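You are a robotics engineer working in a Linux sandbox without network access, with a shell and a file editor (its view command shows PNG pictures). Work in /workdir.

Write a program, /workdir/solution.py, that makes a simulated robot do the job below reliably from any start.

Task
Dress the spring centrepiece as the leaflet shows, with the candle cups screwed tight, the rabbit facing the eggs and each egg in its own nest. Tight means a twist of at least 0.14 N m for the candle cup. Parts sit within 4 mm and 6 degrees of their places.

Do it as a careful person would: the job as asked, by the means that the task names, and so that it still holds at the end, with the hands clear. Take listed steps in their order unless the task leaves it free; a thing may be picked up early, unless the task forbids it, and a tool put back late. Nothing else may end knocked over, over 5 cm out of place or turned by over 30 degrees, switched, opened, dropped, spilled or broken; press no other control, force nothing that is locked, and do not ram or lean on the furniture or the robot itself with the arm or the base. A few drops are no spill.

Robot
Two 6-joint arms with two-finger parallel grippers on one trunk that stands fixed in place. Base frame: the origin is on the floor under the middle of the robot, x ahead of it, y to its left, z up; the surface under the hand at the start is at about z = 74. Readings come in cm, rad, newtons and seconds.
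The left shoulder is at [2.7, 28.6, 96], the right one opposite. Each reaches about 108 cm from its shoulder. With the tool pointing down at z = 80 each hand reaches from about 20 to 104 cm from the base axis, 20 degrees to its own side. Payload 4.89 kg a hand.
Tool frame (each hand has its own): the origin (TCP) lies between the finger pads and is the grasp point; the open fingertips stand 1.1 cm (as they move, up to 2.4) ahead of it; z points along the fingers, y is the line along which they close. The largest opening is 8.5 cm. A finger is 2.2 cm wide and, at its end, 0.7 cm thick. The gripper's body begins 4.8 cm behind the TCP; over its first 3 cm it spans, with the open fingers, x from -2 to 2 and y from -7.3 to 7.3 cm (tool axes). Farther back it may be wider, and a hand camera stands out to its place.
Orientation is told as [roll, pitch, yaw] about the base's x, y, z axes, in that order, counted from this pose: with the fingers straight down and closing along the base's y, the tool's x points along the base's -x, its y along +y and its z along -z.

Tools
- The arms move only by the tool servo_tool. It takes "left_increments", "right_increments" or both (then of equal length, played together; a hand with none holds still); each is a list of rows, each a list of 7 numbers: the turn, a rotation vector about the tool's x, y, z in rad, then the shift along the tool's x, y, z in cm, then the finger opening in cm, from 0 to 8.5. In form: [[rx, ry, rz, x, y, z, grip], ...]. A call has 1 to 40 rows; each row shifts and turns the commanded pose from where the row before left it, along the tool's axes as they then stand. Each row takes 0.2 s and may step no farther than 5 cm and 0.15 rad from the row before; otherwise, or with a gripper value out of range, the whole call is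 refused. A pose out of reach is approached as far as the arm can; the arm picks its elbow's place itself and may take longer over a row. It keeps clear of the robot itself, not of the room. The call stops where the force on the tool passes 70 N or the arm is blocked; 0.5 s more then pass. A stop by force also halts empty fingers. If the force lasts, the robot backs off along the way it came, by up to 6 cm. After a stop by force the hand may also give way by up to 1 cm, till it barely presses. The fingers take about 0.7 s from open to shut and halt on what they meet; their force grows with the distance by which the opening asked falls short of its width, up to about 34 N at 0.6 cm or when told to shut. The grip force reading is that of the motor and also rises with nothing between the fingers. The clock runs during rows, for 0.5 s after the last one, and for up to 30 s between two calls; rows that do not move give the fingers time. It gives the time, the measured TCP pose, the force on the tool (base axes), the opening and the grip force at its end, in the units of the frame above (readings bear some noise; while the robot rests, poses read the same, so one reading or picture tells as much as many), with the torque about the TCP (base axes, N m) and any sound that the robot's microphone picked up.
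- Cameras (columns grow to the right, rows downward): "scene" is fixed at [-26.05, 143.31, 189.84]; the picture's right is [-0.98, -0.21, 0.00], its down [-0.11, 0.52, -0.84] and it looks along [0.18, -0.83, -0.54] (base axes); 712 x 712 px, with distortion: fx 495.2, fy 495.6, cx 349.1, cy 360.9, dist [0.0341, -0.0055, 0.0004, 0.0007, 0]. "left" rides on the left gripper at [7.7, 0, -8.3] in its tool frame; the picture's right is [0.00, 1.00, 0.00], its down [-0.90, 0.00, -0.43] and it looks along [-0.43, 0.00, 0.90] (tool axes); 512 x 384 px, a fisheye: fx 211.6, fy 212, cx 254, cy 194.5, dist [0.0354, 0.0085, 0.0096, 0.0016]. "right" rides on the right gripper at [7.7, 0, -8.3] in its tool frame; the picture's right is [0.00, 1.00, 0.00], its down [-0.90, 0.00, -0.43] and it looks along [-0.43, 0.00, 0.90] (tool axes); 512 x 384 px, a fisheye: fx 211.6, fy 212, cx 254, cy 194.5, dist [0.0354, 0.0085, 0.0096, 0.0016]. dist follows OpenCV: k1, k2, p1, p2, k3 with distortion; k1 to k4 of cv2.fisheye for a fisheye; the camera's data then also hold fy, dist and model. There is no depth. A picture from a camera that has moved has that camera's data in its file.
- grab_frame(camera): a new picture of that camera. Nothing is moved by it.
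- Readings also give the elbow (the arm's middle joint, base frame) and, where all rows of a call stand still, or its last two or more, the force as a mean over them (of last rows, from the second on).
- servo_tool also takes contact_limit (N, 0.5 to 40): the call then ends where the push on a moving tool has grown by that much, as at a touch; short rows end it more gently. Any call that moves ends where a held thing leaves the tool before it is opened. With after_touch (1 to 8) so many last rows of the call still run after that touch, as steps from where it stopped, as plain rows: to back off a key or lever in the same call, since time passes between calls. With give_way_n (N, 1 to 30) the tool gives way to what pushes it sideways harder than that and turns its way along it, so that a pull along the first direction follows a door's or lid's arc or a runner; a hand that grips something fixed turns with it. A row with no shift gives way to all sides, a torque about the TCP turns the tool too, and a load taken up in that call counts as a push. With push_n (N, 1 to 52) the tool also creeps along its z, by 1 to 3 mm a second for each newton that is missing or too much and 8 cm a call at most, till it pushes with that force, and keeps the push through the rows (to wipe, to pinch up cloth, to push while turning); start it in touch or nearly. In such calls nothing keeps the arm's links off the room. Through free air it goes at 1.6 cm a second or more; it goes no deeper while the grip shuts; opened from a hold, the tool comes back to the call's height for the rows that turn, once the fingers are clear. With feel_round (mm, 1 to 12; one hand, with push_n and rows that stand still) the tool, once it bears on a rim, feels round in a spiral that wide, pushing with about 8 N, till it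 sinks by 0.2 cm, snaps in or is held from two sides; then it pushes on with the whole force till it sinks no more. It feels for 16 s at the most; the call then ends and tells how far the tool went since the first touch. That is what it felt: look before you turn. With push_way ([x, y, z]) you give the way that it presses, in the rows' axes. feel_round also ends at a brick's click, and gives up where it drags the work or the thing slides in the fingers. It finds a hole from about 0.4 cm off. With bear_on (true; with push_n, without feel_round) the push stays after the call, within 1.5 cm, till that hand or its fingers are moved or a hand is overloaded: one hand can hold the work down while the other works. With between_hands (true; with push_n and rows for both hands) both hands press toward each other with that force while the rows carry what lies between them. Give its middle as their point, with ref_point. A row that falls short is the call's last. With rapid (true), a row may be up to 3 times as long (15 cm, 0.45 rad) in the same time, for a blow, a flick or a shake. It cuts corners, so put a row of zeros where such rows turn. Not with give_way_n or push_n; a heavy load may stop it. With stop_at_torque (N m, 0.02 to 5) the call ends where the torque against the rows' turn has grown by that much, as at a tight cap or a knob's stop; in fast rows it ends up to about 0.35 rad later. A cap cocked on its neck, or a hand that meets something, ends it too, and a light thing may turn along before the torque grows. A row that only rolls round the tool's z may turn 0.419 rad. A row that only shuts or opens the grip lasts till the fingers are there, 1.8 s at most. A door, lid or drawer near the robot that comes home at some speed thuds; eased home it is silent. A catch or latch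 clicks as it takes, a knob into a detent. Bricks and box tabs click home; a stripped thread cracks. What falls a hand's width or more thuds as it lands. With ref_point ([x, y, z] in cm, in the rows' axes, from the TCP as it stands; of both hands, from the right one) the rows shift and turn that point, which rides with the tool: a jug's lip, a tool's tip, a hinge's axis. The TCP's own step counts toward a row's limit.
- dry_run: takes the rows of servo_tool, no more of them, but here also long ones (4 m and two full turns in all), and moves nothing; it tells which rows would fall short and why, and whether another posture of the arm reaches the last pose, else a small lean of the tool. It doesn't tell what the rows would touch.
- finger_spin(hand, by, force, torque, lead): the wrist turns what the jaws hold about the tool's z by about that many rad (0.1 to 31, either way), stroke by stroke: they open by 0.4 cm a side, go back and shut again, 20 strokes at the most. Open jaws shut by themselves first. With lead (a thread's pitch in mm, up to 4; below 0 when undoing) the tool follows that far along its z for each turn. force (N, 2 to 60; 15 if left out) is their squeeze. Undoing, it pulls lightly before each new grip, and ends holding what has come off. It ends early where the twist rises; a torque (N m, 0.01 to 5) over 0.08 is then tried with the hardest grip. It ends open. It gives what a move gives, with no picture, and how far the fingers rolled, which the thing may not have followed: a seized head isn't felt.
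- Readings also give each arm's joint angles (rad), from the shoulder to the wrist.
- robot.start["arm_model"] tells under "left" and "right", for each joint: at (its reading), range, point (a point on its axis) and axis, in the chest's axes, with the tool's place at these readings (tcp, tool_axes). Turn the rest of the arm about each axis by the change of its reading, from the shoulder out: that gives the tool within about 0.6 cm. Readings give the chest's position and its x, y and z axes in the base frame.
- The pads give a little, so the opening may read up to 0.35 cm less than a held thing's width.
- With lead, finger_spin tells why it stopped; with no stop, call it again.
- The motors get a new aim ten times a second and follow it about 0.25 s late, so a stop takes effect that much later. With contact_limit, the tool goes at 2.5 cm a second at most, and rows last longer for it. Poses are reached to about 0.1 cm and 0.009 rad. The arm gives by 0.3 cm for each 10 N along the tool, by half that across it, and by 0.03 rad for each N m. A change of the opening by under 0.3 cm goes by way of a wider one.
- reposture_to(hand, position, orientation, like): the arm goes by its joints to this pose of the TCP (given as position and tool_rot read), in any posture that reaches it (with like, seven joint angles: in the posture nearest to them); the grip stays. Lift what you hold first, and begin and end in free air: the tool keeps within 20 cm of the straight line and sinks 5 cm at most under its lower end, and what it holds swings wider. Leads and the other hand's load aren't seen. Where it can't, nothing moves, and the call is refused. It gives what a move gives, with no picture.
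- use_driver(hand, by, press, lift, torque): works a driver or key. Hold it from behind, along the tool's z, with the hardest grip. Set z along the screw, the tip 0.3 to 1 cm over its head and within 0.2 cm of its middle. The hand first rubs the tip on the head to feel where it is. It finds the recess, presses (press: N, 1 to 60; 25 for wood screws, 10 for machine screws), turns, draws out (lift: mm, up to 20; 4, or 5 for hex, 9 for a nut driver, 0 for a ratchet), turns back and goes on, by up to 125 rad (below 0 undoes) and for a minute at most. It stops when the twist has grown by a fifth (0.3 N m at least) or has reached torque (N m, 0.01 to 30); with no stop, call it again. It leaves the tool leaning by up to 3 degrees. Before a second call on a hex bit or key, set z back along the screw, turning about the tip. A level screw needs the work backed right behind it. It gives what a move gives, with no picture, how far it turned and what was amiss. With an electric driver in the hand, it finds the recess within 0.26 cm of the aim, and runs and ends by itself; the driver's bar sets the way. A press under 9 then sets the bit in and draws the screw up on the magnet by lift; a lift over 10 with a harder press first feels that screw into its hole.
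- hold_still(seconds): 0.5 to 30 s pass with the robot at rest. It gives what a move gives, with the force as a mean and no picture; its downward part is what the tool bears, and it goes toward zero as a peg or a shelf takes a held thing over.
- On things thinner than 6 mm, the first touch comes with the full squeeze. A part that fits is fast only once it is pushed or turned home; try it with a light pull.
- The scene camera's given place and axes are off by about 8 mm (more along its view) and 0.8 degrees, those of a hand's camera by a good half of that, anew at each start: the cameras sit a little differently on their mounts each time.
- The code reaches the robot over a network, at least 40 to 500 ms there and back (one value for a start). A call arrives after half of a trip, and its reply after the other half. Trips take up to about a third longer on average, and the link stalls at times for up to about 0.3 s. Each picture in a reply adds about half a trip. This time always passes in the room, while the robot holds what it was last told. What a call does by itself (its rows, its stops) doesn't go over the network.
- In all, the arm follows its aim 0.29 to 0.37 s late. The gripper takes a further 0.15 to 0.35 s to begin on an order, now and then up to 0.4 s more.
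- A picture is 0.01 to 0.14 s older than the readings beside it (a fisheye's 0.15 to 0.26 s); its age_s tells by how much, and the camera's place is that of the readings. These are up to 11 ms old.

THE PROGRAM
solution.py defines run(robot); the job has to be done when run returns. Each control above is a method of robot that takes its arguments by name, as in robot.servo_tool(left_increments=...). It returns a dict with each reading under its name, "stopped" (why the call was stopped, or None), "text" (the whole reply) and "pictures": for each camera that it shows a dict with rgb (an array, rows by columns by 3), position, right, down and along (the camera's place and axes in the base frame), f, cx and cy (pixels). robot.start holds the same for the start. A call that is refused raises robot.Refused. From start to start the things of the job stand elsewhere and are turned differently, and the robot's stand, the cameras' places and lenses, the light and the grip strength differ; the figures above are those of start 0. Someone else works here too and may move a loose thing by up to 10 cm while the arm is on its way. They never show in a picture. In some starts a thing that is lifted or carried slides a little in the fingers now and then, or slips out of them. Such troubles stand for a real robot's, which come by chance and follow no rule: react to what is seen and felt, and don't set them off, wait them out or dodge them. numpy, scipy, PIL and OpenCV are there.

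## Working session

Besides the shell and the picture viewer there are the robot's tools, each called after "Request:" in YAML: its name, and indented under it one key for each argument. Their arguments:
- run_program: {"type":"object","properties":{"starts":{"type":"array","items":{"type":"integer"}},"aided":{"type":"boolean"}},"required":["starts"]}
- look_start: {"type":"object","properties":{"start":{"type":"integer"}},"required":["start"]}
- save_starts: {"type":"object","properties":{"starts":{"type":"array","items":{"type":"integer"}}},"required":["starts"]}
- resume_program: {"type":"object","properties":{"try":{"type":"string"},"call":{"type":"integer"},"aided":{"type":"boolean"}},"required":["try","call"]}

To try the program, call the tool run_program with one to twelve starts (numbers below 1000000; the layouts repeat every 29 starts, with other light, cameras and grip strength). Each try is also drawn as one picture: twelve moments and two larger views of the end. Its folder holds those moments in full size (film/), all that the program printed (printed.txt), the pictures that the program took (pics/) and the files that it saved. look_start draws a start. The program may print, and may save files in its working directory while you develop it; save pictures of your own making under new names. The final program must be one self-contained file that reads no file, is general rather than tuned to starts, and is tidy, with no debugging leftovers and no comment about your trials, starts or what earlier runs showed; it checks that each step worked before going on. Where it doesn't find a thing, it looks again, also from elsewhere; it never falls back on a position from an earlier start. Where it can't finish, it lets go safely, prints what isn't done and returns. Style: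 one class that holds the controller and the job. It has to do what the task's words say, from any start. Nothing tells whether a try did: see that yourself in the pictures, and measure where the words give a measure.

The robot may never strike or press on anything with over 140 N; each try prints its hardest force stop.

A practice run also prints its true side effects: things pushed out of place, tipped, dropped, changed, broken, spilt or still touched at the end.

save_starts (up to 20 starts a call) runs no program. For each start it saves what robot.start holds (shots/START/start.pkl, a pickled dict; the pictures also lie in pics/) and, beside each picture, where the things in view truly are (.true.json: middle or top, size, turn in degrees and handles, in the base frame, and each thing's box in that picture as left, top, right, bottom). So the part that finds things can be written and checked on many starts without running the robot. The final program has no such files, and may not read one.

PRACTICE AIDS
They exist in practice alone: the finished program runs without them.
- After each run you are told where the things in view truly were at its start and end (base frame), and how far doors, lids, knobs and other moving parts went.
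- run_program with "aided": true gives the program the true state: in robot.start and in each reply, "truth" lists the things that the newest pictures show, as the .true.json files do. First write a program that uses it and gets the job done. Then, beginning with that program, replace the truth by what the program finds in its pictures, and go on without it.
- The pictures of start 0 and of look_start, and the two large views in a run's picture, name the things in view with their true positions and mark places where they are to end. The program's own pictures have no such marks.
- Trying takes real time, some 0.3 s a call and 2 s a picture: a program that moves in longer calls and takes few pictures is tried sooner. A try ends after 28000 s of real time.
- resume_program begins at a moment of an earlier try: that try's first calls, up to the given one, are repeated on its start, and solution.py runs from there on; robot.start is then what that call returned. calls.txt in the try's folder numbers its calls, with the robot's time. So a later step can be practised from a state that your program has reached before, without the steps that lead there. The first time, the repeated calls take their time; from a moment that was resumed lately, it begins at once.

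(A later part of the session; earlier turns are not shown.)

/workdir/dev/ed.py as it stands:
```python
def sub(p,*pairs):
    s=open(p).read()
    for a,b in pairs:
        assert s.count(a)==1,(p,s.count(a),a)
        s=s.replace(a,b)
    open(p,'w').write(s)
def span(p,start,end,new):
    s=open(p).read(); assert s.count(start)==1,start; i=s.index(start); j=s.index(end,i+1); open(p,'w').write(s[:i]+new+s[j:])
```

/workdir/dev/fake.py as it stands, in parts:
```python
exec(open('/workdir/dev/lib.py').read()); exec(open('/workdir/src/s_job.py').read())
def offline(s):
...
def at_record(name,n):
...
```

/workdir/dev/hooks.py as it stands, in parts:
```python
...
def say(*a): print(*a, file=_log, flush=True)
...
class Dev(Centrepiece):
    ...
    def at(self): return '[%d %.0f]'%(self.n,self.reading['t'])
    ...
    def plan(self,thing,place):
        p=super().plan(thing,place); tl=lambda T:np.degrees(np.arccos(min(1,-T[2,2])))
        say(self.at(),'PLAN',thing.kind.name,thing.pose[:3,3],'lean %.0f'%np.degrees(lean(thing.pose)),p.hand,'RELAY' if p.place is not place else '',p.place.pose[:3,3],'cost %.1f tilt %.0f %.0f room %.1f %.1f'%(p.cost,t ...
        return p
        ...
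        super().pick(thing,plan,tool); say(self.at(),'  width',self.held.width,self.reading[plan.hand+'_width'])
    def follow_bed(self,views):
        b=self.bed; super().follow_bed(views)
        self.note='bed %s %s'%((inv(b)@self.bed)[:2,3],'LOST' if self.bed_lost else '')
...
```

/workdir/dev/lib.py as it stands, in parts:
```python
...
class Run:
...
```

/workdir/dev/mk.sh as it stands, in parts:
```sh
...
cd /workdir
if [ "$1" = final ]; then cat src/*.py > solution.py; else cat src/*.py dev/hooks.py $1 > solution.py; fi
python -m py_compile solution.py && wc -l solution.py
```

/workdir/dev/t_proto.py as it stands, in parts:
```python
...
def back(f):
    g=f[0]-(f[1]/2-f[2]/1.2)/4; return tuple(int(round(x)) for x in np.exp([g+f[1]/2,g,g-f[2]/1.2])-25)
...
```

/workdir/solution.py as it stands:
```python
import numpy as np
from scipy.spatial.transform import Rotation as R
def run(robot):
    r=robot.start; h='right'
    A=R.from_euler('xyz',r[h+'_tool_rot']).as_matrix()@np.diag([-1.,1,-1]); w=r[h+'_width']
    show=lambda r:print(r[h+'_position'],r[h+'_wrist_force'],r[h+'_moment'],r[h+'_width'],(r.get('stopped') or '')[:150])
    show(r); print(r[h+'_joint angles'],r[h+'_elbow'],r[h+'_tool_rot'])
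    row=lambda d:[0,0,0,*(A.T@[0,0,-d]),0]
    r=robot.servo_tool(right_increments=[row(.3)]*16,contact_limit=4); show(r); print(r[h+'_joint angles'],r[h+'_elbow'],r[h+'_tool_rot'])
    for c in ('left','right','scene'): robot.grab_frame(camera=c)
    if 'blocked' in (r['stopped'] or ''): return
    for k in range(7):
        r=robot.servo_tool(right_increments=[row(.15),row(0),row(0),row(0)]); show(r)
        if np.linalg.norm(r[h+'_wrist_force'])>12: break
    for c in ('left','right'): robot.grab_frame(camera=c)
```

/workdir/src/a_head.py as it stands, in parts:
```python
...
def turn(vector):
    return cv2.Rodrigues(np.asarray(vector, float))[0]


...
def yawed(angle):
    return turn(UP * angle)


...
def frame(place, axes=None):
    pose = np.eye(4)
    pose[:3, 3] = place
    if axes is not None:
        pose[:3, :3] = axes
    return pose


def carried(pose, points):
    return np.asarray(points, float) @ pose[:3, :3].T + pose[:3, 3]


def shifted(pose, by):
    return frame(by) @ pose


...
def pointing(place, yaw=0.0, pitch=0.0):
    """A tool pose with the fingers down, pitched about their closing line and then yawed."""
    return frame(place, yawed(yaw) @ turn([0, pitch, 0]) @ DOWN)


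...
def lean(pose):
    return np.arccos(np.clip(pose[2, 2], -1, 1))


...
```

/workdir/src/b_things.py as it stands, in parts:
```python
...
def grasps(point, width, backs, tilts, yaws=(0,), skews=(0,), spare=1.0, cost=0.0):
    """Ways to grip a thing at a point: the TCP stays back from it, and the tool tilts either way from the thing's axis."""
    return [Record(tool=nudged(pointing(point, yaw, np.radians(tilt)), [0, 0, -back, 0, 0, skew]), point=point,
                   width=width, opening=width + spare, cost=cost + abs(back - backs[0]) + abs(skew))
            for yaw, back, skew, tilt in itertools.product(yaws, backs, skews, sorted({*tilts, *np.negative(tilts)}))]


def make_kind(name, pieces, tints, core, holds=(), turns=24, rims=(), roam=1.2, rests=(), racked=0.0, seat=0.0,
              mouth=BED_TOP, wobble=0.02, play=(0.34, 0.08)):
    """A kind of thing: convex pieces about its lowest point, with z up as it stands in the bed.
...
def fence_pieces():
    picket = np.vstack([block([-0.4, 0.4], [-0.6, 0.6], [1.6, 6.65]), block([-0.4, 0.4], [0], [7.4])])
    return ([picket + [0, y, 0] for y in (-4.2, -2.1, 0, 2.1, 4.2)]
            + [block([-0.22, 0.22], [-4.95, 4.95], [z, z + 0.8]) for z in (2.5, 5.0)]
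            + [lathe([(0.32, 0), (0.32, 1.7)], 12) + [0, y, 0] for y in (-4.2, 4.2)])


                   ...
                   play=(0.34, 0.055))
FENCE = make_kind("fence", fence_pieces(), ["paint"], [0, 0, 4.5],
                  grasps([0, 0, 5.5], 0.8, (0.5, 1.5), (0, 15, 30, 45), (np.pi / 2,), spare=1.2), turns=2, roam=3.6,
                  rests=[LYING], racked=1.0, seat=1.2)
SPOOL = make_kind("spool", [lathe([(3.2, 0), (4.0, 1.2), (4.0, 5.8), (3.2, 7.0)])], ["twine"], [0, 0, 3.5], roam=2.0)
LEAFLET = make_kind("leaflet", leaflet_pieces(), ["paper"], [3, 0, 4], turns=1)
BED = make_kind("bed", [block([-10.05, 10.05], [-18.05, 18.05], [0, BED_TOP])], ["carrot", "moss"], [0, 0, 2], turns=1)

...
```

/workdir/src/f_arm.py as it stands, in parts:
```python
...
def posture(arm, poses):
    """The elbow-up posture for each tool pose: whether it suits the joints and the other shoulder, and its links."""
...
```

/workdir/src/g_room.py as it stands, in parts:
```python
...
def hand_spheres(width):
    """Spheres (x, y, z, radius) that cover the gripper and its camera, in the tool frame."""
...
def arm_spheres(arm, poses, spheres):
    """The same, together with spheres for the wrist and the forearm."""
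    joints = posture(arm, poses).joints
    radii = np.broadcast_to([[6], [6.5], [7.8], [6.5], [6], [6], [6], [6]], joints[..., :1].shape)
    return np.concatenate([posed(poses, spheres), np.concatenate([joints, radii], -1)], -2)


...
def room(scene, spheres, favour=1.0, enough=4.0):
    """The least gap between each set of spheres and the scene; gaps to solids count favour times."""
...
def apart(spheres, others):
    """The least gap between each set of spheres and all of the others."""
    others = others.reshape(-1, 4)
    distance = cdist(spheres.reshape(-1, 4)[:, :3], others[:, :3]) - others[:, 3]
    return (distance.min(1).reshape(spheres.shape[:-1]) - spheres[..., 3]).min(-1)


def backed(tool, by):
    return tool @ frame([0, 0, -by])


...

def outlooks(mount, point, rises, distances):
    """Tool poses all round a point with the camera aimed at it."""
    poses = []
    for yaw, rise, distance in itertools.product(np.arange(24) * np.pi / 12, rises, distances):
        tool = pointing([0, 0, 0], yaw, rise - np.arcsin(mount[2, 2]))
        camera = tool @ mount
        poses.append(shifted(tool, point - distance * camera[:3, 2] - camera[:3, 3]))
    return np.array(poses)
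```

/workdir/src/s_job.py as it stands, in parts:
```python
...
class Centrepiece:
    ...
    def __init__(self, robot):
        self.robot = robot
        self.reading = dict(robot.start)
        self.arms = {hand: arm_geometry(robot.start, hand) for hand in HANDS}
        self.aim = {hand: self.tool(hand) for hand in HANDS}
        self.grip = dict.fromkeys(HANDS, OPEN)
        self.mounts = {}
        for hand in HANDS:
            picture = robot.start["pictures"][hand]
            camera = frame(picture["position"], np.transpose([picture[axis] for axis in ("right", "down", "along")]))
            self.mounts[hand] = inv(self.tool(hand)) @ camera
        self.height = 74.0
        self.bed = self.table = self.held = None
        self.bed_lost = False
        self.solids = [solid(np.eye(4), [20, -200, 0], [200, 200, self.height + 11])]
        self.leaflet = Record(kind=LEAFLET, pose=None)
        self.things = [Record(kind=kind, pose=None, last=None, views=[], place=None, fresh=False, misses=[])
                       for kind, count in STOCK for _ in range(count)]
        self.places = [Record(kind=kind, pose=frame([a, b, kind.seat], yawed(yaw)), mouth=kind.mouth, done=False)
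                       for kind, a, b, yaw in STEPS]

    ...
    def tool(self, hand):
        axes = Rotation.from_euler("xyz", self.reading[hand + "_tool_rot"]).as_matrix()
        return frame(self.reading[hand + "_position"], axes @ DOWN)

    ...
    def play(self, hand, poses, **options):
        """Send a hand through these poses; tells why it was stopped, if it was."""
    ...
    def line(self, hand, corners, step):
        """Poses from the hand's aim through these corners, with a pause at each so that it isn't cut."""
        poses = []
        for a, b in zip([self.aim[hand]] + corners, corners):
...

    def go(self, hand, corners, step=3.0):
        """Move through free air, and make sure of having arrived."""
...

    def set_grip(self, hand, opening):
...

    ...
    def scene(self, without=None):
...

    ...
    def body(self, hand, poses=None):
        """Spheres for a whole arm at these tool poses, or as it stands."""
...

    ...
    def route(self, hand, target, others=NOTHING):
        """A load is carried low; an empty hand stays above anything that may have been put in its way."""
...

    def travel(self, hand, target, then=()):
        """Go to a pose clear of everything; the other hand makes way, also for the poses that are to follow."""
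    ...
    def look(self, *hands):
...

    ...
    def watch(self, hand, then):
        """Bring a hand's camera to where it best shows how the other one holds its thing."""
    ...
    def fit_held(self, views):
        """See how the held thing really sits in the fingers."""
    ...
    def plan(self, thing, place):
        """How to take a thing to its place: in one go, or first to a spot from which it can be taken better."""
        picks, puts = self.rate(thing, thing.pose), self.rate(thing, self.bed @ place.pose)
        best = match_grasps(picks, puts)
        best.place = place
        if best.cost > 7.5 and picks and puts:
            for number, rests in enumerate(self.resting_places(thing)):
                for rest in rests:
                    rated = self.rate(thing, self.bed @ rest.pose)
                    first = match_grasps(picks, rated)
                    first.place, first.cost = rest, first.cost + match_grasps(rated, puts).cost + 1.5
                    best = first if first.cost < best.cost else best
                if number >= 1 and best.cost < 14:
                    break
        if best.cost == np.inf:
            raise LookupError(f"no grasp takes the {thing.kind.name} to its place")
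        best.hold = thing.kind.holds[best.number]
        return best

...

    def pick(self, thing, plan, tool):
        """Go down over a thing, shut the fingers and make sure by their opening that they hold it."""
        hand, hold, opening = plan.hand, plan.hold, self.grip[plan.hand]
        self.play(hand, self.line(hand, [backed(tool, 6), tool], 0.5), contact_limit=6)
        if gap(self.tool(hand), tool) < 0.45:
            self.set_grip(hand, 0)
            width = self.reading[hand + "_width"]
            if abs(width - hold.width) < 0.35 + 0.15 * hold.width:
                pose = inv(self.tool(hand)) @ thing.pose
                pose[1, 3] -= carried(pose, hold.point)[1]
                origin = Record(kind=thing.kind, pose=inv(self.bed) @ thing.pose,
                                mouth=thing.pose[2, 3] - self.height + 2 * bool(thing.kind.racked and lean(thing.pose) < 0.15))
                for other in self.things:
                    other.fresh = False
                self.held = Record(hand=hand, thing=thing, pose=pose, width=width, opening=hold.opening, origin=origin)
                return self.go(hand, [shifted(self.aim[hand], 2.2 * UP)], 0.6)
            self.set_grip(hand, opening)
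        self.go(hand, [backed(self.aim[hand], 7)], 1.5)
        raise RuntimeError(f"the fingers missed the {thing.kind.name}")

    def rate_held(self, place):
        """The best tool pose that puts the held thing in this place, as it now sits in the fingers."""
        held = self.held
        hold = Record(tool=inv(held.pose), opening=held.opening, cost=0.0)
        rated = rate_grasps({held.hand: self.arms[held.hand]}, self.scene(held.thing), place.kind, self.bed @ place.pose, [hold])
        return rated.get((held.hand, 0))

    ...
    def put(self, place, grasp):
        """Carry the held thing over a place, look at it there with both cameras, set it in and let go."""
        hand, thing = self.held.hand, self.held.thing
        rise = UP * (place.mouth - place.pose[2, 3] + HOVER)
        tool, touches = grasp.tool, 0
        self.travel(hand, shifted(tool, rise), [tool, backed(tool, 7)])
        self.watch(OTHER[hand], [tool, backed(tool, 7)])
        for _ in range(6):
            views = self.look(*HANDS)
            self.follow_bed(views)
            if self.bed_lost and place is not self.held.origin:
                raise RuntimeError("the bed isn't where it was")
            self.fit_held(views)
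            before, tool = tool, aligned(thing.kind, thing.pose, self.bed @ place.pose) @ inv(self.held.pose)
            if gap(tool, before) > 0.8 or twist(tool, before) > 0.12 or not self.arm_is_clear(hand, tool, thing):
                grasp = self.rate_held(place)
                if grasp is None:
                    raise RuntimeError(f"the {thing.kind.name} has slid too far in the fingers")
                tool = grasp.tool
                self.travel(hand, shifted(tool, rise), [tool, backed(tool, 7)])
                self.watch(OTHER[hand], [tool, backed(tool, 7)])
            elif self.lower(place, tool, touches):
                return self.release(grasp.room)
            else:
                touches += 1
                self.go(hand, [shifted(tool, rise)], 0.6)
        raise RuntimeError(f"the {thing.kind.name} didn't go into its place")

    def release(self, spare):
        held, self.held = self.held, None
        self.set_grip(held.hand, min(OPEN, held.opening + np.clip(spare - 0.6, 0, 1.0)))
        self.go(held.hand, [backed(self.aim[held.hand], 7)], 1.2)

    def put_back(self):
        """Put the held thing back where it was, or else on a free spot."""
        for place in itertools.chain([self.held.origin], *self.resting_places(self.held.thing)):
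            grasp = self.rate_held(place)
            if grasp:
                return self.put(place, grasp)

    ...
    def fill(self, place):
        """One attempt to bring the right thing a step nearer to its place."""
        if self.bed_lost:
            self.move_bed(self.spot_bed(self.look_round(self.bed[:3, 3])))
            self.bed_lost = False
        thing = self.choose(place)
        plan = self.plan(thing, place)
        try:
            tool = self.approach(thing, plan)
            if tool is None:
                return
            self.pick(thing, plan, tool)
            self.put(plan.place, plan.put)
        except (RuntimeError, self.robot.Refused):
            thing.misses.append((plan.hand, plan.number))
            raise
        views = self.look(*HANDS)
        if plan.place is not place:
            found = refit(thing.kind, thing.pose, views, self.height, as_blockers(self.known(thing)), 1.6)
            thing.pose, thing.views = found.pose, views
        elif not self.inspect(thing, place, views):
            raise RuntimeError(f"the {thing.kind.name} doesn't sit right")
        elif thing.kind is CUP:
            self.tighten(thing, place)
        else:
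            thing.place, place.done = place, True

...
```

```bash
cd /workdir; python - <<'E'
exec(open('dev/ed.py').read())
span('src/b_things.py','FENCE = make_kind','SPOOL =','''FENCE = make_kind("fence", fence_pieces(), ["paint"], [0, 0, 4.5],
                  grasps([0, 0, 5.5], 0.8, (0.5, 1.5), (0, 15, 30, 45), (np.pi / 2,), spare=1.2)
                  + grasps([0, 2.1, 5.5], 0.8, (0.8,), (0, 15), (np.pi / 2, -np.pi / 2), spare=1.2, cost=1.0)
                  + grasps([0, 2.4, 4.5], 5.8, (1.6,), (90,), skews=(np.pi / 2, -np.pi / 2)),
                  turns=2, roam=3.6, rests=[[0, tilt, 0] for tilt in (1.57, 0.5, 1.2, 1.95)], racked=1.0, seat=1.2)
''')
sub('src/g_room.py',
('''def outlooks(''','''def find_meeting(arms, scene, held, height):
    """Where a hand best offers the fence that it took up flat, and the other hand's hold on it; None if nowhere."""
    giver, taker, best = held.hand, OTHER[held.hand], None
    for x, yaw, face in itertools.product((50, 58), (0, 0.4, -0.4), (np.pi / 2, -np.pi / 2)):
        pose = frame([x, 0, height + 15], yawed(yaw) @ turn([SIDE[giver] * np.pi / 4, 0, 0]) @ yawed(face))
        offer = pose @ inv(held.pose)
        giving = arm_spheres(arms[giver], offer, hand_spheres(held.width + 2))
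        for hold, half in itertools.product(FENCE.holds, (0, np.pi)):
            grasp = frame([0, 0, 0], yawed(half)) @ hold.tool
            ways = np.array([backed(pose @ grasp, by) for by in (0, 2, 4, 7)])
            stances = posture(arms[giver], offer), posture(arms[taker], ways)
            if max(offer[2, 2], ways[0, 2, 2]) < -0.4 and all(stance.fine.all() for stance in stances):
                taking = arm_spheres(arms[taker], ways, hand_spheres(hold.opening))
                spare = min(apart(taking, giving).min(), room(scene, taking).min() - 2, room(scene, giving) - 2)
                cost = -3 * min(spare, 1.5) + 0.05 * sum(np.max(stance.roll ** 2) for stance in stances)
                if spare > 0.3 and (best is None or cost < best.cost):
                    best = Record(offer=offer, hold=hold, grasp=grasp, cost=cost)
    return best


def outlooks('''))
span('src/s_job.py','    def pick(self, thing, plan, tool):','    def rate_held','''    def seize(self, thing, hand, hold, tool):
        """Go down over a thing, shut the fingers and make sure by their opening that they hold it."""
        opening = self.grip[hand]
        self.play(hand, self.line(hand, [backed(tool, 6), tool], 0.5), contact_limit=6)
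        if gap(self.tool(hand), tool) < 0.45:
            self.set_grip(hand, 0)
            width = self.reading[hand + "_width"]
            if abs(width - hold.width) < 0.35 + 0.15 * hold.width:
                pose = inv(self.tool(hand)) @ thing.pose
                pose[1, 3] -= carried(pose, hold.point)[1]
                return Record(hand=hand, thing=thing, pose=pose, width=width, opening=hold.opening)
            self.set_grip(hand, opening)
        self.go(hand, [backed(self.aim[hand], 7)], 1.5)
        raise RuntimeError(f"the fingers missed the {thing.kind.name}")

    def pick(self, thing, plan, tool):
        """Take a thing up, noting the place that it leaves."""
        in_hole = thing.kind.racked and lean(thing.pose) < 0.15
        self.origin = Record(kind=thing.kind, pose=inv(self.bed) @ thing.pose,
                             mouth=thing.pose[2, 3] - self.height + (2 if in_hole else 0))
        self.held = self.seize(thing, plan.hand, plan.hold, tool)
        for other in self.things:
            other.fresh = False
        self.go(plan.hand, [shifted(self.aim[plan.hand], 2.2 * UP)], 0.6)

    def hand_over(self, place):
        """Pass a fence that lay flat to the other hand, which takes it by its top; gives its grasp for the place."""
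        thing, giver, taker = self.held.thing, self.held.hand, OTHER[self.held.hand]
        meeting = find_meeting(self.arms, self.scene(thing), self.held, self.height)
        if meeting is None:
            raise RuntimeError("the hands have no room to pass the fence")
        self.travel(giver, meeting.offer)
        self.watch(taker, [])
        self.fit_held(self.look(*HANDS))
        self.grip[taker] = meeting.hold.opening + 0.6
        self.travel(taker, backed(thing.pose @ meeting.grasp, 7))
        self.fit_held(self.look(*HANDS))
        self.release(1.0, self.seize(thing, taker, meeting.hold, thing.pose @ meeting.grasp))
        grasp = self.rate_held(place)
        if grasp is None:
            raise RuntimeError(f"the {taker} hand doesn't reach the fence's place")
        return grasp

''')
sub('src/s_job.py',
('''    def release(self, spare):
        held, self.held = self.held, None
''','''    def release(self, spare, taken_over=None):
        """Open the holding fingers, wider if there is room to spare, and draw them back."""
        held, self.held = self.held, taken_over
'''),
('place is not self.held.origin','place is not self.origin'),
('[self.held.origin]','[self.origin]'),
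('self.bed = self.table = self.held = None','self.bed = self.table = self.held = self.origin = None'),
('''        if best.cost == np.inf:
            raise LookupError''','''        if best.cost == np.inf and picks and thing.kind is FENCE:
            takers = {hand for hand, _ in puts}
            hand, number = min(picks, key=lambda key: picks[key].cost + 5 * (OTHER[key[0]] not in takers))
            best = Record(hand=hand, number=number, pick=picks[hand, number], put=None, place=place, cost=0.0)
        if best.cost == np.inf:
            raise LookupError'''),
('''"""How to take a thing to its place: in one go, or first to a spot from which it can be taken better."""''',
 '''"""How to take a thing to its place: in one go, by way of a spot that suits better, or from hand to hand."""'''),
('self.put(plan.place, plan.put)','self.put(plan.place, plan.put or self.hand_over(place))'))
sub('dev/hooks.py',("tl(p.put.tool),p.pick.room,p.put.room)","tl((p.put or p.pick).tool),p.pick.room,(p.put or p.pick).room)"),
("    def follow_bed(self,views):","""    def hand_over(self,place):
        say(self.at(),'  HAND OVER from',self.held.hand); self.note=''; r=super().hand_over(place); say(self.at(),'  HAND OVER done',self.held.width,self.reading['left_wrist_force'],self.reading['right_wrist_force']); return r
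    def follow_bed(self,views):"""))
E
cat > dev/t_meet.py <<'E'
exec(open('/workdir/dev/fake.py').read())
rng=np.random.default_rng(1); R=Run('017_start19'); n=[r['n'] for r in R.rec if r['held']=='fence'][-1]
c=at_record('017_start19',n); t=c.held.thing; c.held=None; K=FENCE; aims=dict(c.aim)
for p in c.places[:4]: p.done=True
for k in range(14):
    c.held=None; c.aim=dict(aims)
    while True:
        onbed=k>=10
        xy=carried(c.bed,[rng.uniform(-8,8),rng.uniform(-15,15),0])[:2] if onbed else c.bed[:2,3]+[rng.uniform(-25,8),rng.uniform(-30,45)]
        axes=yawed(rng.uniform(0,6.28))@K.rests[0]; P=frame([*xy,c.height+onbed*BED_TOP-(K.corners@axes[2]).min()],axes)
        cl=carried(P,K.cloud)+[0,0,.3]
        if room(c.scene(t),np.c_[cl,0*cl[:,0]][None])[0]>.15: break
    t.pose=P; t0=time.time()
    try: p=c.plan(t,c.places[4])
    except LookupError: print(xy,'NONE'); continue
    c.held=Record(hand=p.hand,thing=t,pose=inv(p.pick.tool)@P,width=5.8,opening=6.8); c.aim[p.hand]=shifted(p.pick.tool,2.2*UP); t.pose=shifted(P,2.2*UP)
    m=find_meeting(c.arms,c.scene(t),c.held,c.height); o=OTHER[p.hand]
    if m is None: print(xy,'no meeting'); continue
    r1=c.route(p.hand,m.offer); c.aim[p.hand]=m.offer; t.pose=m.offer@c.held.pose; c.aim[o]=pointing([50,SIDE[o]*35,105]); c.grip[o]=c.reading[o+'_width']=2.6
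    r2=c.route(o,backed(t.pose@m.grasp,7),c.body(p.hand))
    c.held=Record(hand=o,thing=t,pose=inv(m.grasp),width=.8,opening=2); g=c.rate_held(c.places[4])
    print(xy,p.hand,'room %.1f'%p.pick.room,'cost %.1f'%m.cost,m.offer[:3,3],m.offer[:3,2],m.grasp[:3,3],m.grasp[:3,2],r1 is not None,r2 is not None,g and '%.1f'%g.cost,'%.1fs'%(time.time()-t0))
E
python dev/t_meet.py
```

```text
[69.   30.11] left room 0.9 cost -4.2 [53.01 -0.95 93.29] [ 0.28 -0.65 -0.71] [-0.   -2.31  6.27] [ 0.    0.26 -0.97] True True 1.8 2.8s
[53.02 15.34] left room 2.0 cost -4.5 [46.99 -0.95 93.29] [-0.28 -0.65 -0.71] [0.   0.35 5.85] [-0.   -0.71 -0.71] True True 6.8 4.6s
[63.   17.96] left room 0.9 cost -4.3 [48.59 -2.82 93.29] [ 0.28 -0.65 -0.71] [0.  2.1 6.3] [ 0.  0. -1.] True True 2.0 3.3s
[53.42 -1.53] right room 1.8 cost -4.5 [46.99  0.95 93.29] [-0.28  0.65 -0.71] [-0.   -0.35  5.85] [ 0.    0.71 -0.71] True True 2.1 4.7s
[60.22 16.47] left room -0.2 cost -4.3 [48.59 -2.82 93.29] [ 0.28 -0.65 -0.71] [0.  2.1 6.3] [ 0.  0. -1.] True True 2.0 3.2s
[ 52.31 -21.48] right room 2.0 cost -4.5 [46.99  0.95 93.29] [-0.28  0.65 -0.71] [-0.   -0.35  5.85] [ 0.    0.71 -0.71] True True 2.1 4.4s
[55.61  6.32] right room 0.0 cost -4.5 [46.99  0.95 93.29] [-0.28  0.65 -0.71] [-0.   -0.35  5.85] [ 0.    0.71 -0.71] True True 2.1 5.1s
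[ 55.74 -25.93] right room 0.9 cost -4.5 [46.99  0.95 93.29] [-0.28  0.65 -0.71] [-0.   -0.35  5.85] [ 0.    0.71 -0.71] True True 2.1 4.4s
[ 62.48 -17.69] right room 0.9 cost -4.3 [48.59  2.82 93.29] [ 0.28  0.65 -0.71] [-0.  -2.1  6.3] [ 0.  0. -1.] True True 1.4 2.1s
[68.81 17.71] left room 0.9 cost -4.2 [53.01 -0.95 93.29] [ 0.28 -0.65 -0.71] [-0.   -2.31  6.27] [ 0.    0.26 -0.97] True True 1.8 3.0s
[ 82.57 -22.48] right room 0.3 cost -4.2 [53.01  0.95 93.29] [ 0.28  0.65 -0.71] [-0.    2.31  6.27] [ 0.   -0.26 -0.97] True True 0.9 2.6s
[ 72.09 -14.35] right room 0.9 cost -4.5 [46.99  0.95 93.29] [-0.28  0.65 -0.71] [-0.   -0.35  5.85] [ 0.    0.71 -0.71] True True 2.1 4.1s
[79.17 -5.38] left room 0.8 cost -4.5 [60.4  -2.05 93.29] [ 0.   -0.71 -0.71] [-0.  -2.1  6.3] [ 0.  0. -1.] True True 1.9 2.6s
[72.45  3.52] right room 0.9 cost -4.2 [53.01  0.95 93.29] [ 0.28  0.65 -0.71] [-0.    2.31  6.27] [ 0.   -0.26 -0.97] True True 0.9 2.1s
```

```bash
cd /workdir && wc -l src/*.py dev/hooks.py && cat dev/mk.sh && cat dev/hooks.py
```

```text
  120 src/a_head.py
   26 src/b_shapes.py
  140 src/b_things.py
  172 src/c_cam.py
  146 src/d_fit.py
  118 src/e_find.py
   54 src/f_arm.py
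  190 src/g_room.py
  670 src/s_job.py
  112 dev/hooks.py
 1748 total
#!/bin/bash
cd /workdir
if [ "$1" = final ]; then cat src/*.py > solution.py; else cat src/*.py dev/hooks.py $1 > solution.py; fi
python -m py_compile solution.py && wc -l solution.py


# ================================================================ development only
import pickle, time, traceback, resource
np.set_printoptions(precision=2, suppress=True, linewidth=200)
_log = open('log.txt', 'w'); _crops = []; _records = []
def say(*a): print(*a, file=_log, flush=True)
def _crop(v, kind, pose, label, size=150):
    c=carried(pose,kind.middle); e=v.pose[:3,3]; l=unit(c-e); half=kind.radius+1.2
    r=unit(np.cross(l,UP+[.01,0,0])); dn=np.cross(l,r)
    g=grid(*[np.linspace(-half,half,size)]*2); im=np.ascontiguousarray(sample(v.rgb,project(v,c+g[...,:1]*dn+g[...,1:]*r)))
    pts,n=outline(kind,pose,e,.3); q=e+(pts-e)*(np.linalg.norm(c-e)/((pts-e)@l))[:,None]-c
    for a in q: cv2.circle(im,(int(round((a@r/half+1)*(size-1)/2)),int(round((a@dn/half+1)*(size-1)/2))),0,(0,255,255),-1)
    cv2.putText(im,label,(1,10),0,.36,(255,255,0),1); _crops.append(im)
def _sheet():
    for k in range(0,len(_crops),70):
        ims=_crops[k:k+70]
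        while len(ims)%10: ims.append(ims[0]*0)
        cv2.imwrite(f'sheet{k//70}.jpg',np.vstack([np.hstack(ims[i:i+10]) for i in range(0,len(ims),10)])[...,::-1])
    pickle.dump(_records,open('records.pkl','wb'))
_fit=fit; _last=[None]
def fit(*a,**k):
    _last[0]=_fit(*a,**k); return _last[0]
def _err(kind,pose,goal):
    i=aligned(kind,pose,goal); return '%s %s'%(carried(pose,kind.core)-carried(i,kind.core),np.round(np.degrees(turn_vector(pose[:3,:3]@i[:3,:3].T)),1))
class Dev(Centrepiece):
    n=0
    def at(self): return '[%d %.0f]'%(self.n,self.reading['t'])
    def call(self,name,**k):
        self.n+=1
        try: return super().call(name,**k)
        except self.robot.Refused as e: say(self.at(),'REFUSED',name,e); raise
        finally:
            r=self.reading; o={a:b for a,b in k.items() if 'incr' not in a and a not in('seconds','push_way')}
            h=k.get('hand') or ('left' if 'left_increments' in k else 'right')
            snd=[l for l in r.get('text','').split('\n') if 'sound' in l.lower() or 'heard' in l.lower()]
            if (r['stopped'] and not ('contact_limit' in o and o['contact_limit']==4 and 'as much as was asked' in r['stopped'])) or name=='finger_spin' or 'push_n' in o or snd:
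                say(self.at(),'  ',name,h,o,r['stopped'],r[h+'_wrist_force'],r[h+'_width'],r.get('fingers rolled') if name=='finger_spin' else '',self.tool(h)[:3,3],snd or '')
    def look(self,*hands):
        vs=super().look(*hands)
        for v in vs:
            self.n+=1; v.n=self.n
            _records.append(dict(n=self.n,aim=dict(self.aim),grip=dict(self.grip),table=self.table,hand=v.hand,pose=v.pose,grippers=v.grippers,bed=self.bed,mount=self.mounts[v.hand],things=[(t.kind.name,t.pose) for t in self.known()],held=self.held and self.held.thing.kind.name))
        return vs
    def get_bearings(self):
        super().get_bearings()
        say(self.at(),'bed',self.bed[:3,3],'%.2f'%np.degrees(heading(self.bed)),'missing',[t.kind.name for t in self.things if t.pose is None],'cpu %.0f'%time.process_time())
        for t in self.things:
            if t.pose is not None: _crop(t.views[0],t.kind,t.pose,t.kind.name)
    def find_missing(self,views,fallen,near=None):
        m=[t for t in self.things if t.pose is None]; super().find_missing(views,fallen,near)
        if fallen:
            for t in m:
                say(self.at(),'SEARCH',t.kind.name,t.last,None if t.pose is None else (carried(t.pose,t.kind.core),round(np.degrees(lean(t.pose)))))
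                if t.pose is not None: _crop(t.views[0],t.kind,t.pose,'%d found'%self.n)
    def plan(self,thing,place):
        p=super().plan(thing,place); tl=lambda T:np.degrees(np.arccos(min(1,-T[2,2])))
        say(self.at(),'PLAN',thing.kind.name,thing.pose[:3,3],'lean %.0f'%np.degrees(lean(thing.pose)),p.hand,'RELAY' if p.place is not place else '',p.place.pose[:3,3],'cost %.1f tilt %.0f %.0f room %.1f %.1f'%(p.cost,tl(p.pick.tool),tl((p.put or p.pick).tool),p.pick.room,(p.put or p.pick).room),'cpu %.0f'%time.process_time())
        return p
    def approach(self,thing,plan):
        b=thing.pose; look=self.look; seen=[]
        self.look=lambda *h:(seen.extend(look(*h)),seen[-len(h):])[1]
        try: r=super().approach(thing,plan)
        finally: del self.look
        say(self.at(),'  near %.2f'%_last[0].score,None if thing.pose is None else _err(thing.kind,thing.pose,b),'' if r is not None else 'AGAIN')
        _crop(seen[0],thing.kind,thing.pose if len(seen)==1 else b,'%d near'%seen[0].n)
        return r
    def pick(self,thing,plan,tool):
        super().pick(thing,plan,tool); say(self.at(),'  width',self.held.width,self.reading[plan.hand+'_width'])
    def hand_over(self,place):
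        say(self.at(),'  HAND OVER from',self.held.hand); self.note=''; r=super().hand_over(place); say(self.at(),'  HAND OVER done',self.held.width,self.reading['left_wrist_force'],self.reading['right_wrist_force']); return r
    def follow_bed(self,views):
        b=self.bed; super().follow_bed(views)
        self.note='bed %s %s'%((inv(b)@self.bed)[:2,3],'LOST' if self.bed_lost else '')
    def check_neighbours(self,thing,views):
        r=super().check_neighbours(thing,views)
        if not r: say(self.at(),'  NEIGHBOUR moved')
        return r
    def attempt(self,step,*a):
        r=super().attempt(step,*a)
        if r is not None: say(self.at(),'TROUBLE',step.__name__,repr(r))
        return r
    def review(self):
        say(self.at(),'REVIEW'); super().review()
    def lose(self,thing):
        say(self.at(),'  lose',thing.kind.name,thing.pose[:3,3]); super().lose(thing)
    def fit_held(self,views):
        t=self.held.thing; b=t.pose; f=super().fit_held(views)
        say(self.at(),'  held %.2f/%.1f'%(f.score,f.shown),_err(t.kind,t.pose,b),self.note)
        for v in views: _crop(v,t.kind,t.pose,'%d held %.2f'%(v.n,f.score))
        return f
    def lower(self,place,tool,feel):
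        t=self.held.thing; h=self.held.hand; r=super().lower(place,tool,feel)
        say(self.at(),'  lower',r if r else 'FAILED',(inv(self.bed)@t.pose)[:3,3]-place.pose[:3,3],self.reading[h+'_wrist_force'])
        return r
    def measure(self,thing,place,views):
        f=super().measure(thing,place,views)
        say(self.at(),'  inspect',thing.kind.name,f.good if f.good else 'FAILED','%.2f/%.1f'%(f.score,f.shown),_err(thing.kind,f.pose,self.bed@place.pose))
        for v in views[:1 if thing.place and f.good else 2]: _crop(v,thing.kind,f.pose,'%d in %.2f'%(getattr(v,'n',0),f.score))
        return f
    def fill(self,place):
        if LIMIT and self.n>LIMIT: raise KeyboardInterrupt
        super().fill(place)
def run(robot):
    d=Dev(robot)
    try: PREPARE(d); d.run()
    except KeyboardInterrupt: print('limit')
    except Exception: traceback.print_exc(); say(traceback.format_exc())
    finally:
        _sheet(); print(d.at(),'cpu %.0f mem %d'%(time.process_time(),resource.getrusage(0).ru_maxrss/1024))
LIMIT=1100
PREPARE=lambda d:None
```

```bash
cd /workdir && cat src/a_head.py src/b_shapes.py src/b_things.py
```

```text
"""Dress the spring centrepiece as its leaflet shows.

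Both hand cameras are calibrated on the ringed holes of the moss bed. Every part is found by fitting its outline to
the pictures, taken with a grasp that is planned for reach and clearance, looked at in the fingers, set down by
touch and looked at once more in its place. Lengths are in cm, angles in rad, forces in N.
"""
import itertools
from types import SimpleNamespace as Record

import cv2
import numpy as np
from numpy.linalg import inv
from scipy.optimize import least_squares, linear_sum_assignment
from scipy.spatial import ConvexHull, cKDTree
from scipy.spatial.distance import cdist
from scipy.spatial.transform import Rotation

UP = np.array([0.0, 0.0, 1.0])
DOWN = np.diag([-1.0, 1.0, -1.0])
HANDS = ("left", "right")
SIDE = {"left": 1, "right": -1}
OTHER = {"left": "right", "right": "left"}


# ---------------------------------------------------------------- geometry

def unit(v):
    v = np.asarray(v, float)
    return v / (np.linalg.norm(v, axis=-1, keepdims=True) + 1e-12)


def turn(vector):
    return cv2.Rodrigues(np.asarray(vector, float))[0]


def turn_vector(matrix):
    return Rotation.from_matrix(matrix).as_rotvec()


def yawed(angle):
    return turn(UP * angle)


def wrapped(angle):
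    return (angle + np.pi) % (2 * np.pi) - np.pi


def swing(a, b):
    """The shortest turn from direction a to direction b, as a rotation vector."""
    normal = np.cross(a, b)
    return unit(normal) * np.arctan2(np.linalg.norm(normal), np.dot(a, b))


def frame(place, axes=None):
    pose = np.eye(4)
    pose[:3, 3] = place
    if axes is not None:
        pose[:3, :3] = axes
    return pose


def carried(pose, points):
    return np.asarray(points, float) @ pose[:3, :3].T + pose[:3, 3]


def shifted(pose, by):
    return frame(by) @ pose


def nudged(pose, step):
    """The pose shifted and turned in its own axes."""
    return pose @ frame(step[:3], turn(step[3:6]))


def pointing(place, yaw=0.0, pitch=0.0):
    """A tool pose with the fingers down, pitched about their closing line and then yawed."""
    return frame(place, yawed(yaw) @ turn([0, pitch, 0]) @ DOWN)


def heading(pose):
    return np.arctan2(pose[1, 0], pose[0, 0])


def lean(pose):
    return np.arccos(np.clip(pose[2, 2], -1, 1))


def twist(a, b):
    return np.linalg.norm(turn_vector(a[:3, :3].T @ b[:3, :3]))


def gap(a, b):
    return np.linalg.norm(a[:3, 3] - b[:3, 3])


def grid(*axes):
    return np.stack(np.meshgrid(*axes, indexing="ij"), -1)


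def lathe(profile, n=32):
    """Points on a body of revolution about z; the profile lists (radius, height)."""
    a = np.arange(n) * 2 * np.pi / n
    return np.vstack([np.c_[r * np.cos(a), r * np.sin(a), np.full(n, z)] for r, z in profile])


def ovoid(centre, radii, pitch=0.0):
    ball = lathe([(np.sin(a), np.cos(a)) for a in np.linspace(0, np.pi, 13)], 20)
    return (ball * radii) @ turn([0, pitch, 0]).T + centre


def block(x, y, z):
    return grid(x, y, z).reshape(-1, 3).astype(float)


def inside(polygon, points, margin=0.0):
    edge = np.roll(polygon, -1, 0) - polygon
    out = unit(np.c_[edge[:, 1], -edge[:, 0]])
    return (points @ out.T - (polygon * out).sum(1)).max(1) < margin


# ---------------------------------------------------------------- the bed and the hand

BED_TOP = 2.83
RINGS = np.array([(a, side * b, radius) for side in (1, -1) for a, b, radius in [
    (7.88, 15.2, 0.52), (7.88, 6.8, 0.52), (7.88, 4.2, 0.52), (3.49, 14.9, 0.62), (-6.6, 14.9, 0.62),
    (-2.0, 12.2, 0.84), (-2.81, 6.25, 0.84), (-6.6, 9.39, 1.93), (-6.6, 3.12, 1.93)]] + [(2.18, 0, 3.08)])


def fingertip(width):
    """How far the fingertips stand ahead of the TCP at this opening."""
    return np.sqrt(5.7 ** 2 - (width / 2 - 0.55) ** 2) - 3.25


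def gripper_pieces(width):
    """Convex pieces of the gripper that its own camera can see, in the tool frame."""
    tip, y = fingertip(width), width / 2
    pieces = [block([-2.1, 2.1], np.linspace(-2.6, 2.6, 5), [-4.8, -8])]
    for s in (1, -1):
        knuckle = block([-1.6, 1.6], [s * y, s * (y + 2.3)], [tip - 3.9, tip - 5])
        pieces.append(np.vstack([block([-1.15, 1.15], [s * y, s * (y + 0.8)], [tip]),
                                 block([-1.15, 1.15], [s * y, s * (y + 1.5)], [tip - 1.2, tip - 4.2])]))
        pieces.append(np.vstack([knuckle, block([-2, 2], s * np.linspace(1.5, 7.3, 4), [-6.8])]))
        pieces.append(block([-2, 2], s * np.linspace(1.5, 7.5, 4), [-6.8, -9.5]))
    return pieces


# ---------------------------------------------------------------- the things

# Shades of each material from dark to light, as they look when the table's wood has its middle shade.
TINTS = {
    "wood": [(120, 82, 50), (197, 145, 93), (252, 205, 145)],
    "moss": [(75, 90, 35), (135, 153, 65), (190, 205, 100)],
    "paper": [(150, 135, 125), (215, 205, 205), (250, 250, 250)],
    "paint": [(135, 112, 96), (211, 200, 200), (250, 245, 245)],
    "wax": [(140, 108, 82), (238, 212, 188), (255, 250, 235)],
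    "brass": [(75, 52, 20), (150, 105, 35), (249, 200, 92), (250, 250, 190), (245, 250, 250)],
    "fur": [(62, 38, 22), (112, 70, 40), (160, 108, 72)],
    "turf": [(70, 66, 42), (139, 133, 99)],
    "bark": [(70, 44, 25), (120, 80, 54)],
    "box": [(28, 36, 16), (62, 82, 30), (100, 130, 68)],
    "leaf": [(45, 54, 20), (100, 105, 41)],
    "carrot": [(115, 48, 16), (190, 95, 42), (250, 150, 85)],
    "twine": [(85, 65, 45), (165, 130, 92)],
    "pink": [(160, 78, 70), (255, 171, 191)],
    "blue": [(85, 95, 100), (140, 185, 232)],
    "yellow": [(170, 120, 27), (250, 222, 96)],
    "green": [(115, 125, 62), (182, 231, 154)],
}


def skin(pieces, step):
    """Points about a step apart on the faces of these convex pieces."""
    points = []
    for piece in pieces:
        faces = ConvexHull(piece).equations
        nodes = block(*[np.linspace(a, b, int((b - a) / step) + 2) for a, b in zip(piece.min(0), piece.max(0))])
        out = nodes @ faces[:, :3].T + faces[:, 3]
        near = np.abs(out.max(1)) < 0.55 * step
        points.append((nodes - faces[out.argmax(1), :3] * out.max(1)[:, None])[near])
    return np.vstack(points)


def grasps(point, width, backs, tilts, yaws=(0,), skews=(0,), spare=1.0, cost=0.0):
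    """Ways to grip a thing at a point: the TCP stays back from it, and the tool tilts either way from the thing's axis."""
    return [Record(tool=nudged(pointing(point, yaw, np.radians(tilt)), [0, 0, -back, 0, 0, skew]), point=point,
                   width=width, opening=width + spare, cost=cost + abs(back - backs[0]) + abs(skew))
            for yaw, back, skew, tilt in itertools.product(yaws, backs, skews, sorted({*tilts, *np.negative(tilts)}))]


def make_kind(name, pieces, tints, core, holds=(), turns=24, rims=(), roam=1.2, rests=(), racked=0.0, seat=0.0,
              mouth=BED_TOP, wobble=0.02, play=(0.34, 0.08)):
    """A kind of thing: convex pieces about its lowest point, with z up as it stands in the bed.

    core is a point well inside its main colour, and roam how far that colour's peak may lie from it. turns tells
    how many turns about z look alike, rims are rings seen inside its outline, rests the ways in which it may lie.
    Its lowest point waits at the height racked, meets its place at mouth and ends at seat. wobble is how far a
    fitted lean may be off, and play how far it may seem shifted and turned when it sits in its place.
    """
    corners = np.vstack(pieces)
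    middle = (corners.min(0) + corners.max(0)) / 2
    radius = np.linalg.norm(corners - middle, axis=1).max()
    return Record(name=name, pieces=pieces, tints=tints, core=np.array(core, float), holds=holds, turns=turns,
                  rims=list(rims), roam=roam, rests=[turn(rest) for rest in rests], racked=racked, seat=seat, mouth=mouth,
                  wobble=wobble, play=np.array(play), middle=middle, radius=radius, corners=corners,
                  cloud=skin(pieces, max(0.6, radius / 28)))


def rabbit_pieces():
    pair = lambda x, y, z, radii, pitch: [ovoid([x, s * y, z], radii, pitch) for s in (1, -1)]
    body = [lathe([(2.73, 0), (2.73, 1.17)]), ovoid([-0.94, 0, 3.61], [2.73, 2.21, 2.48]),
            ovoid([0.22, 0, 5.91], [1.67, 1.62, 2.42], 0.1), ovoid([-3.64, 0, 2.42], [0.61, 0.64, 0.66]),
            *pair(-1.12, 1.64, 2.88, [1.92, 1.11, 1.62], 0.05), *pair(1.78, 0.73, 4.68, [0.45, 0.37, 1.37], -0.25)]
    head = [ovoid([0.74, 0, 8.34], [1.79, 1.42, 1.59]), ovoid([2.0, 0, 8.18], [0.89, 0.75, 0.72]),
            *pair(-1.41, 0.92, 8.68, [1.93, 0.47, 0.7], -0.26)]
    return body + [carried(frame([0, -0.08, 0], yawed(0.34)), piece) for piece in head]


def fence_pieces():
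    picket = np.vstack([block([-0.4, 0.4], [-0.6, 0.6], [1.6, 6.65]), block([-0.4, 0.4], [0], [7.4])])
    return ([picket + [0, y, 0] for y in (-4.2, -2.1, 0, 2.1, 4.2)]
            + [block([-0.22, 0.22], [-4.95, 4.95], [z, z + 0.8]) for z in (2.5, 5.0)]
            + [lathe([(0.32, 0), (0.32, 1.7)], 12) + [0, y, 0] for y in (-4.2, 4.2)])


def leaflet_pieces():
    side = lambda corners: np.array([(x, y, z) for x, z in corners for y in np.linspace(-20.8, 20.8, 3)])
    return [side([(0, 0), (0.3, 0), (15, 25.7), (15.3, 25.7)]), side([(0.3, 0), (7.5, 12.5), (18.8, 0)])]


def candle(name, height):
    holds = grasps([0, 0, height - 2.5], 4.0, (0, 1.2), TILTS)
    return make_kind(name, [lathe([(2.0, 0), (2.0, height)])], ["wax"], [0, 0, height / 2], holds, roam=2.0,
                     rests=[LYING], seat=4.67, mouth=6.15)


def egg(colour):
    profile = [(0.57, 0), (1.04, 0.3), (1.47, 0.8), (1.63, 1.4), (1.68, 2), (1.63, 2.6), (1.48, 3.2), (1.22, 3.8),
               (0.87, 4.3), (0.38, 4.6), (0.05, 4.7)]
    holds = grasps([0, 0, 2.1], 3.35, (1.65, 1.3), TILTS)
    return make_kind(colour + " egg", [lathe(profile)], [colour], [0, 0, 2.2], holds, rests=[LYING], seat=1.7,
                     wobble=0.08, play=(0.45, 0.12))


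LYING, TILTS = [0, np.pi / 2, 0], (0, 15, 30, 45, 57, 70)
TALL, SHORT = candle("tall candle", 10.5), candle("short candle", 7.0)
GREEN, YELLOW, BLUE, PINK = (egg(colour) for colour in ("green", "yellow", "blue", "pink"))
BALL = make_kind("boxwood ball", [ovoid([0, 0, 5.8], 1.85), lathe([(0.4, 0), (0.4, 4.2)], 12)], ["box", "bark"], [0, 0, 5.8],
                 grasps([0, 0, 5.8], 3.6, (1.2, 1.55), (0, 20, 35, 45, 55, 70, 90, 120))
                 + grasps([0, 0, 5.8], 3.6, (1.4,), (70, 90), skews=(0.6, -0.6))
                 + grasps([0, 0, 5.8], 3.6, (1.8,), (90,), skews=(0, 0.3, -0.3), spare=0.7, cost=3.0)
                 + grasps([0, 0, 2.6], 0.8, (1.5, 1.95), (90,), spare=0.7, cost=1.5),
                 roam=0.8, rests=[[0, tilt, 0] for tilt in (1.57, 0.75, 1.3, 1.85, 2.35)], racked=0.8, seat=1.0,
                 play=(0.45, 0.09))
CARROT = make_kind("carrot", [lathe([(0.3, 0), (0.69, 2), (0.85, 3.5), (0.91, 4.4), (0.78, 5.0)], 16),
                              lathe([(0.25, 5), (0.58, 7.35)], 12)], ["carrot", "leaf"], [0, 0, 3.7],
                   grasps([0, 0, 4.3], 1.8, (1.1, 1.9, 2.5), TILTS + (90,)), rests=[[0, 1.42, 0]], racked=0.8, seat=1.0)
CUP = make_kind("candle cup", [lathe([(2.4, 1.35), (2.53, 1.6), (2.53, 3.2)]), lathe([(1.45, 0), (1.45, 0.4), (0.8, 1.35)])],
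                ["brass"], [0, 0, 2.2], grasps([0, 0, 2.4], 5.0, (0.45, 1.2), TILTS),
                rims=[lathe([ring]) for ring in ((2.53, 3.2), (2.13, 3.1), (2.13, 1.77))], roam=1.6,
                rests=[[0, 0.9, 0], LYING, [0, np.pi, 0]], seat=3.33, mouth=4.1, wobble=0.04, play=(0.4, 0.12))
RABBIT = make_kind("rabbit", rabbit_pieces(), ["fur", "turf"], [-0.4, 0, 4.8],
                   grasps([0.6, 0, 6.2], 3.35, (1.2,), (0, 15, 30, 45), (0, np.pi), spare=2.4)
                   + grasps([-0.7, 0, 4.3], 5.8, (1.4,), (30, 45, 60), (np.pi / 2, -np.pi / 2), spare=1.8, cost=2.0),
                   turns=1, roam=2.0, rests=[[1.57, 0, 0], [-1.57, 0, 0], [0, -1.3, 0], LYING], seat=2.03,
                   play=(0.34, 0.055))
FENCE = make_kind("fence", fence_pieces(), ["paint"], [0, 0, 4.5],
                  grasps([0, 0, 5.5], 0.8, (0.5, 1.5), (0, 15, 30, 45), (np.pi / 2,), spare=1.2)
                  + grasps([0, 2.1, 5.5], 0.8, (0.8,), (0, 15), (np.pi / 2, -np.pi / 2), spare=1.2, cost=1.0)
                  + grasps([0, 2.4, 4.5], 5.8, (1.6,), (90,), skews=(np.pi / 2, -np.pi / 2)),
                  turns=2, roam=3.6, rests=[[0, tilt, 0] for tilt in (1.57, 0.5, 1.2, 1.95)], racked=1.0, seat=1.2)
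SPOOL = make_kind("spool", [lathe([(3.2, 0), (4.0, 1.2), (4.0, 5.8), (3.2, 7.0)])], ["twine"], [0, 0, 3.5], roam=2.0)
LEAFLET = make_kind("leaflet", leaflet_pieces(), ["paper"], [3, 0, 4], turns=1)
BED = make_kind("bed", [block([-10.05, 10.05], [-18.05, 18.05], [0, BED_TOP])], ["carrot", "moss"], [0, 0, 2], turns=1)

# The leaflet's steps in their order: what goes where on the bed (ahead of its middle, to the left) and facing how.
STEPS = [(CUP, 2.4, -7.8, 0), (CUP, 2.4, 7.8, 0),
         (FENCE, 7.88, -11, 0), (FENCE, 7.88, 0, 0), (FENCE, 7.88, 11, 0),
         (RABBIT, 2.18, 0, np.pi),
         (CARROT, -2.0, 12.2, 0), (CARROT, -2.81, 6.25, 0), (CARROT, -2.81, -6.25, 0), (CARROT, -2.0, -12.2, 0),
         (BALL, 3.49, 14.9, 0), (BALL, 3.49, -14.9, 0), (BALL, -6.6, 14.9, 0), (BALL, -6.6, -14.9, 0),
         (GREEN, -6.6, -9.39, 0), (YELLOW, -6.6, -3.12, 0), (BLUE, -6.6, 3.12, 0), (PINK, -6.6, 9.39, 0),
         (SHORT, 2.4, -7.8, 0), (TALL, 2.4, 7.8, 0)]
STOCK = [(SPOOL, 1), (CARROT, 4), (BALL, 4), (GREEN, 1), (YELLOW, 1), (BLUE, 1), (PINK, 1), (FENCE, 3), (RABBIT, 1),
         (TALL, 1), (SHORT, 1), (CUP, 2)]
```

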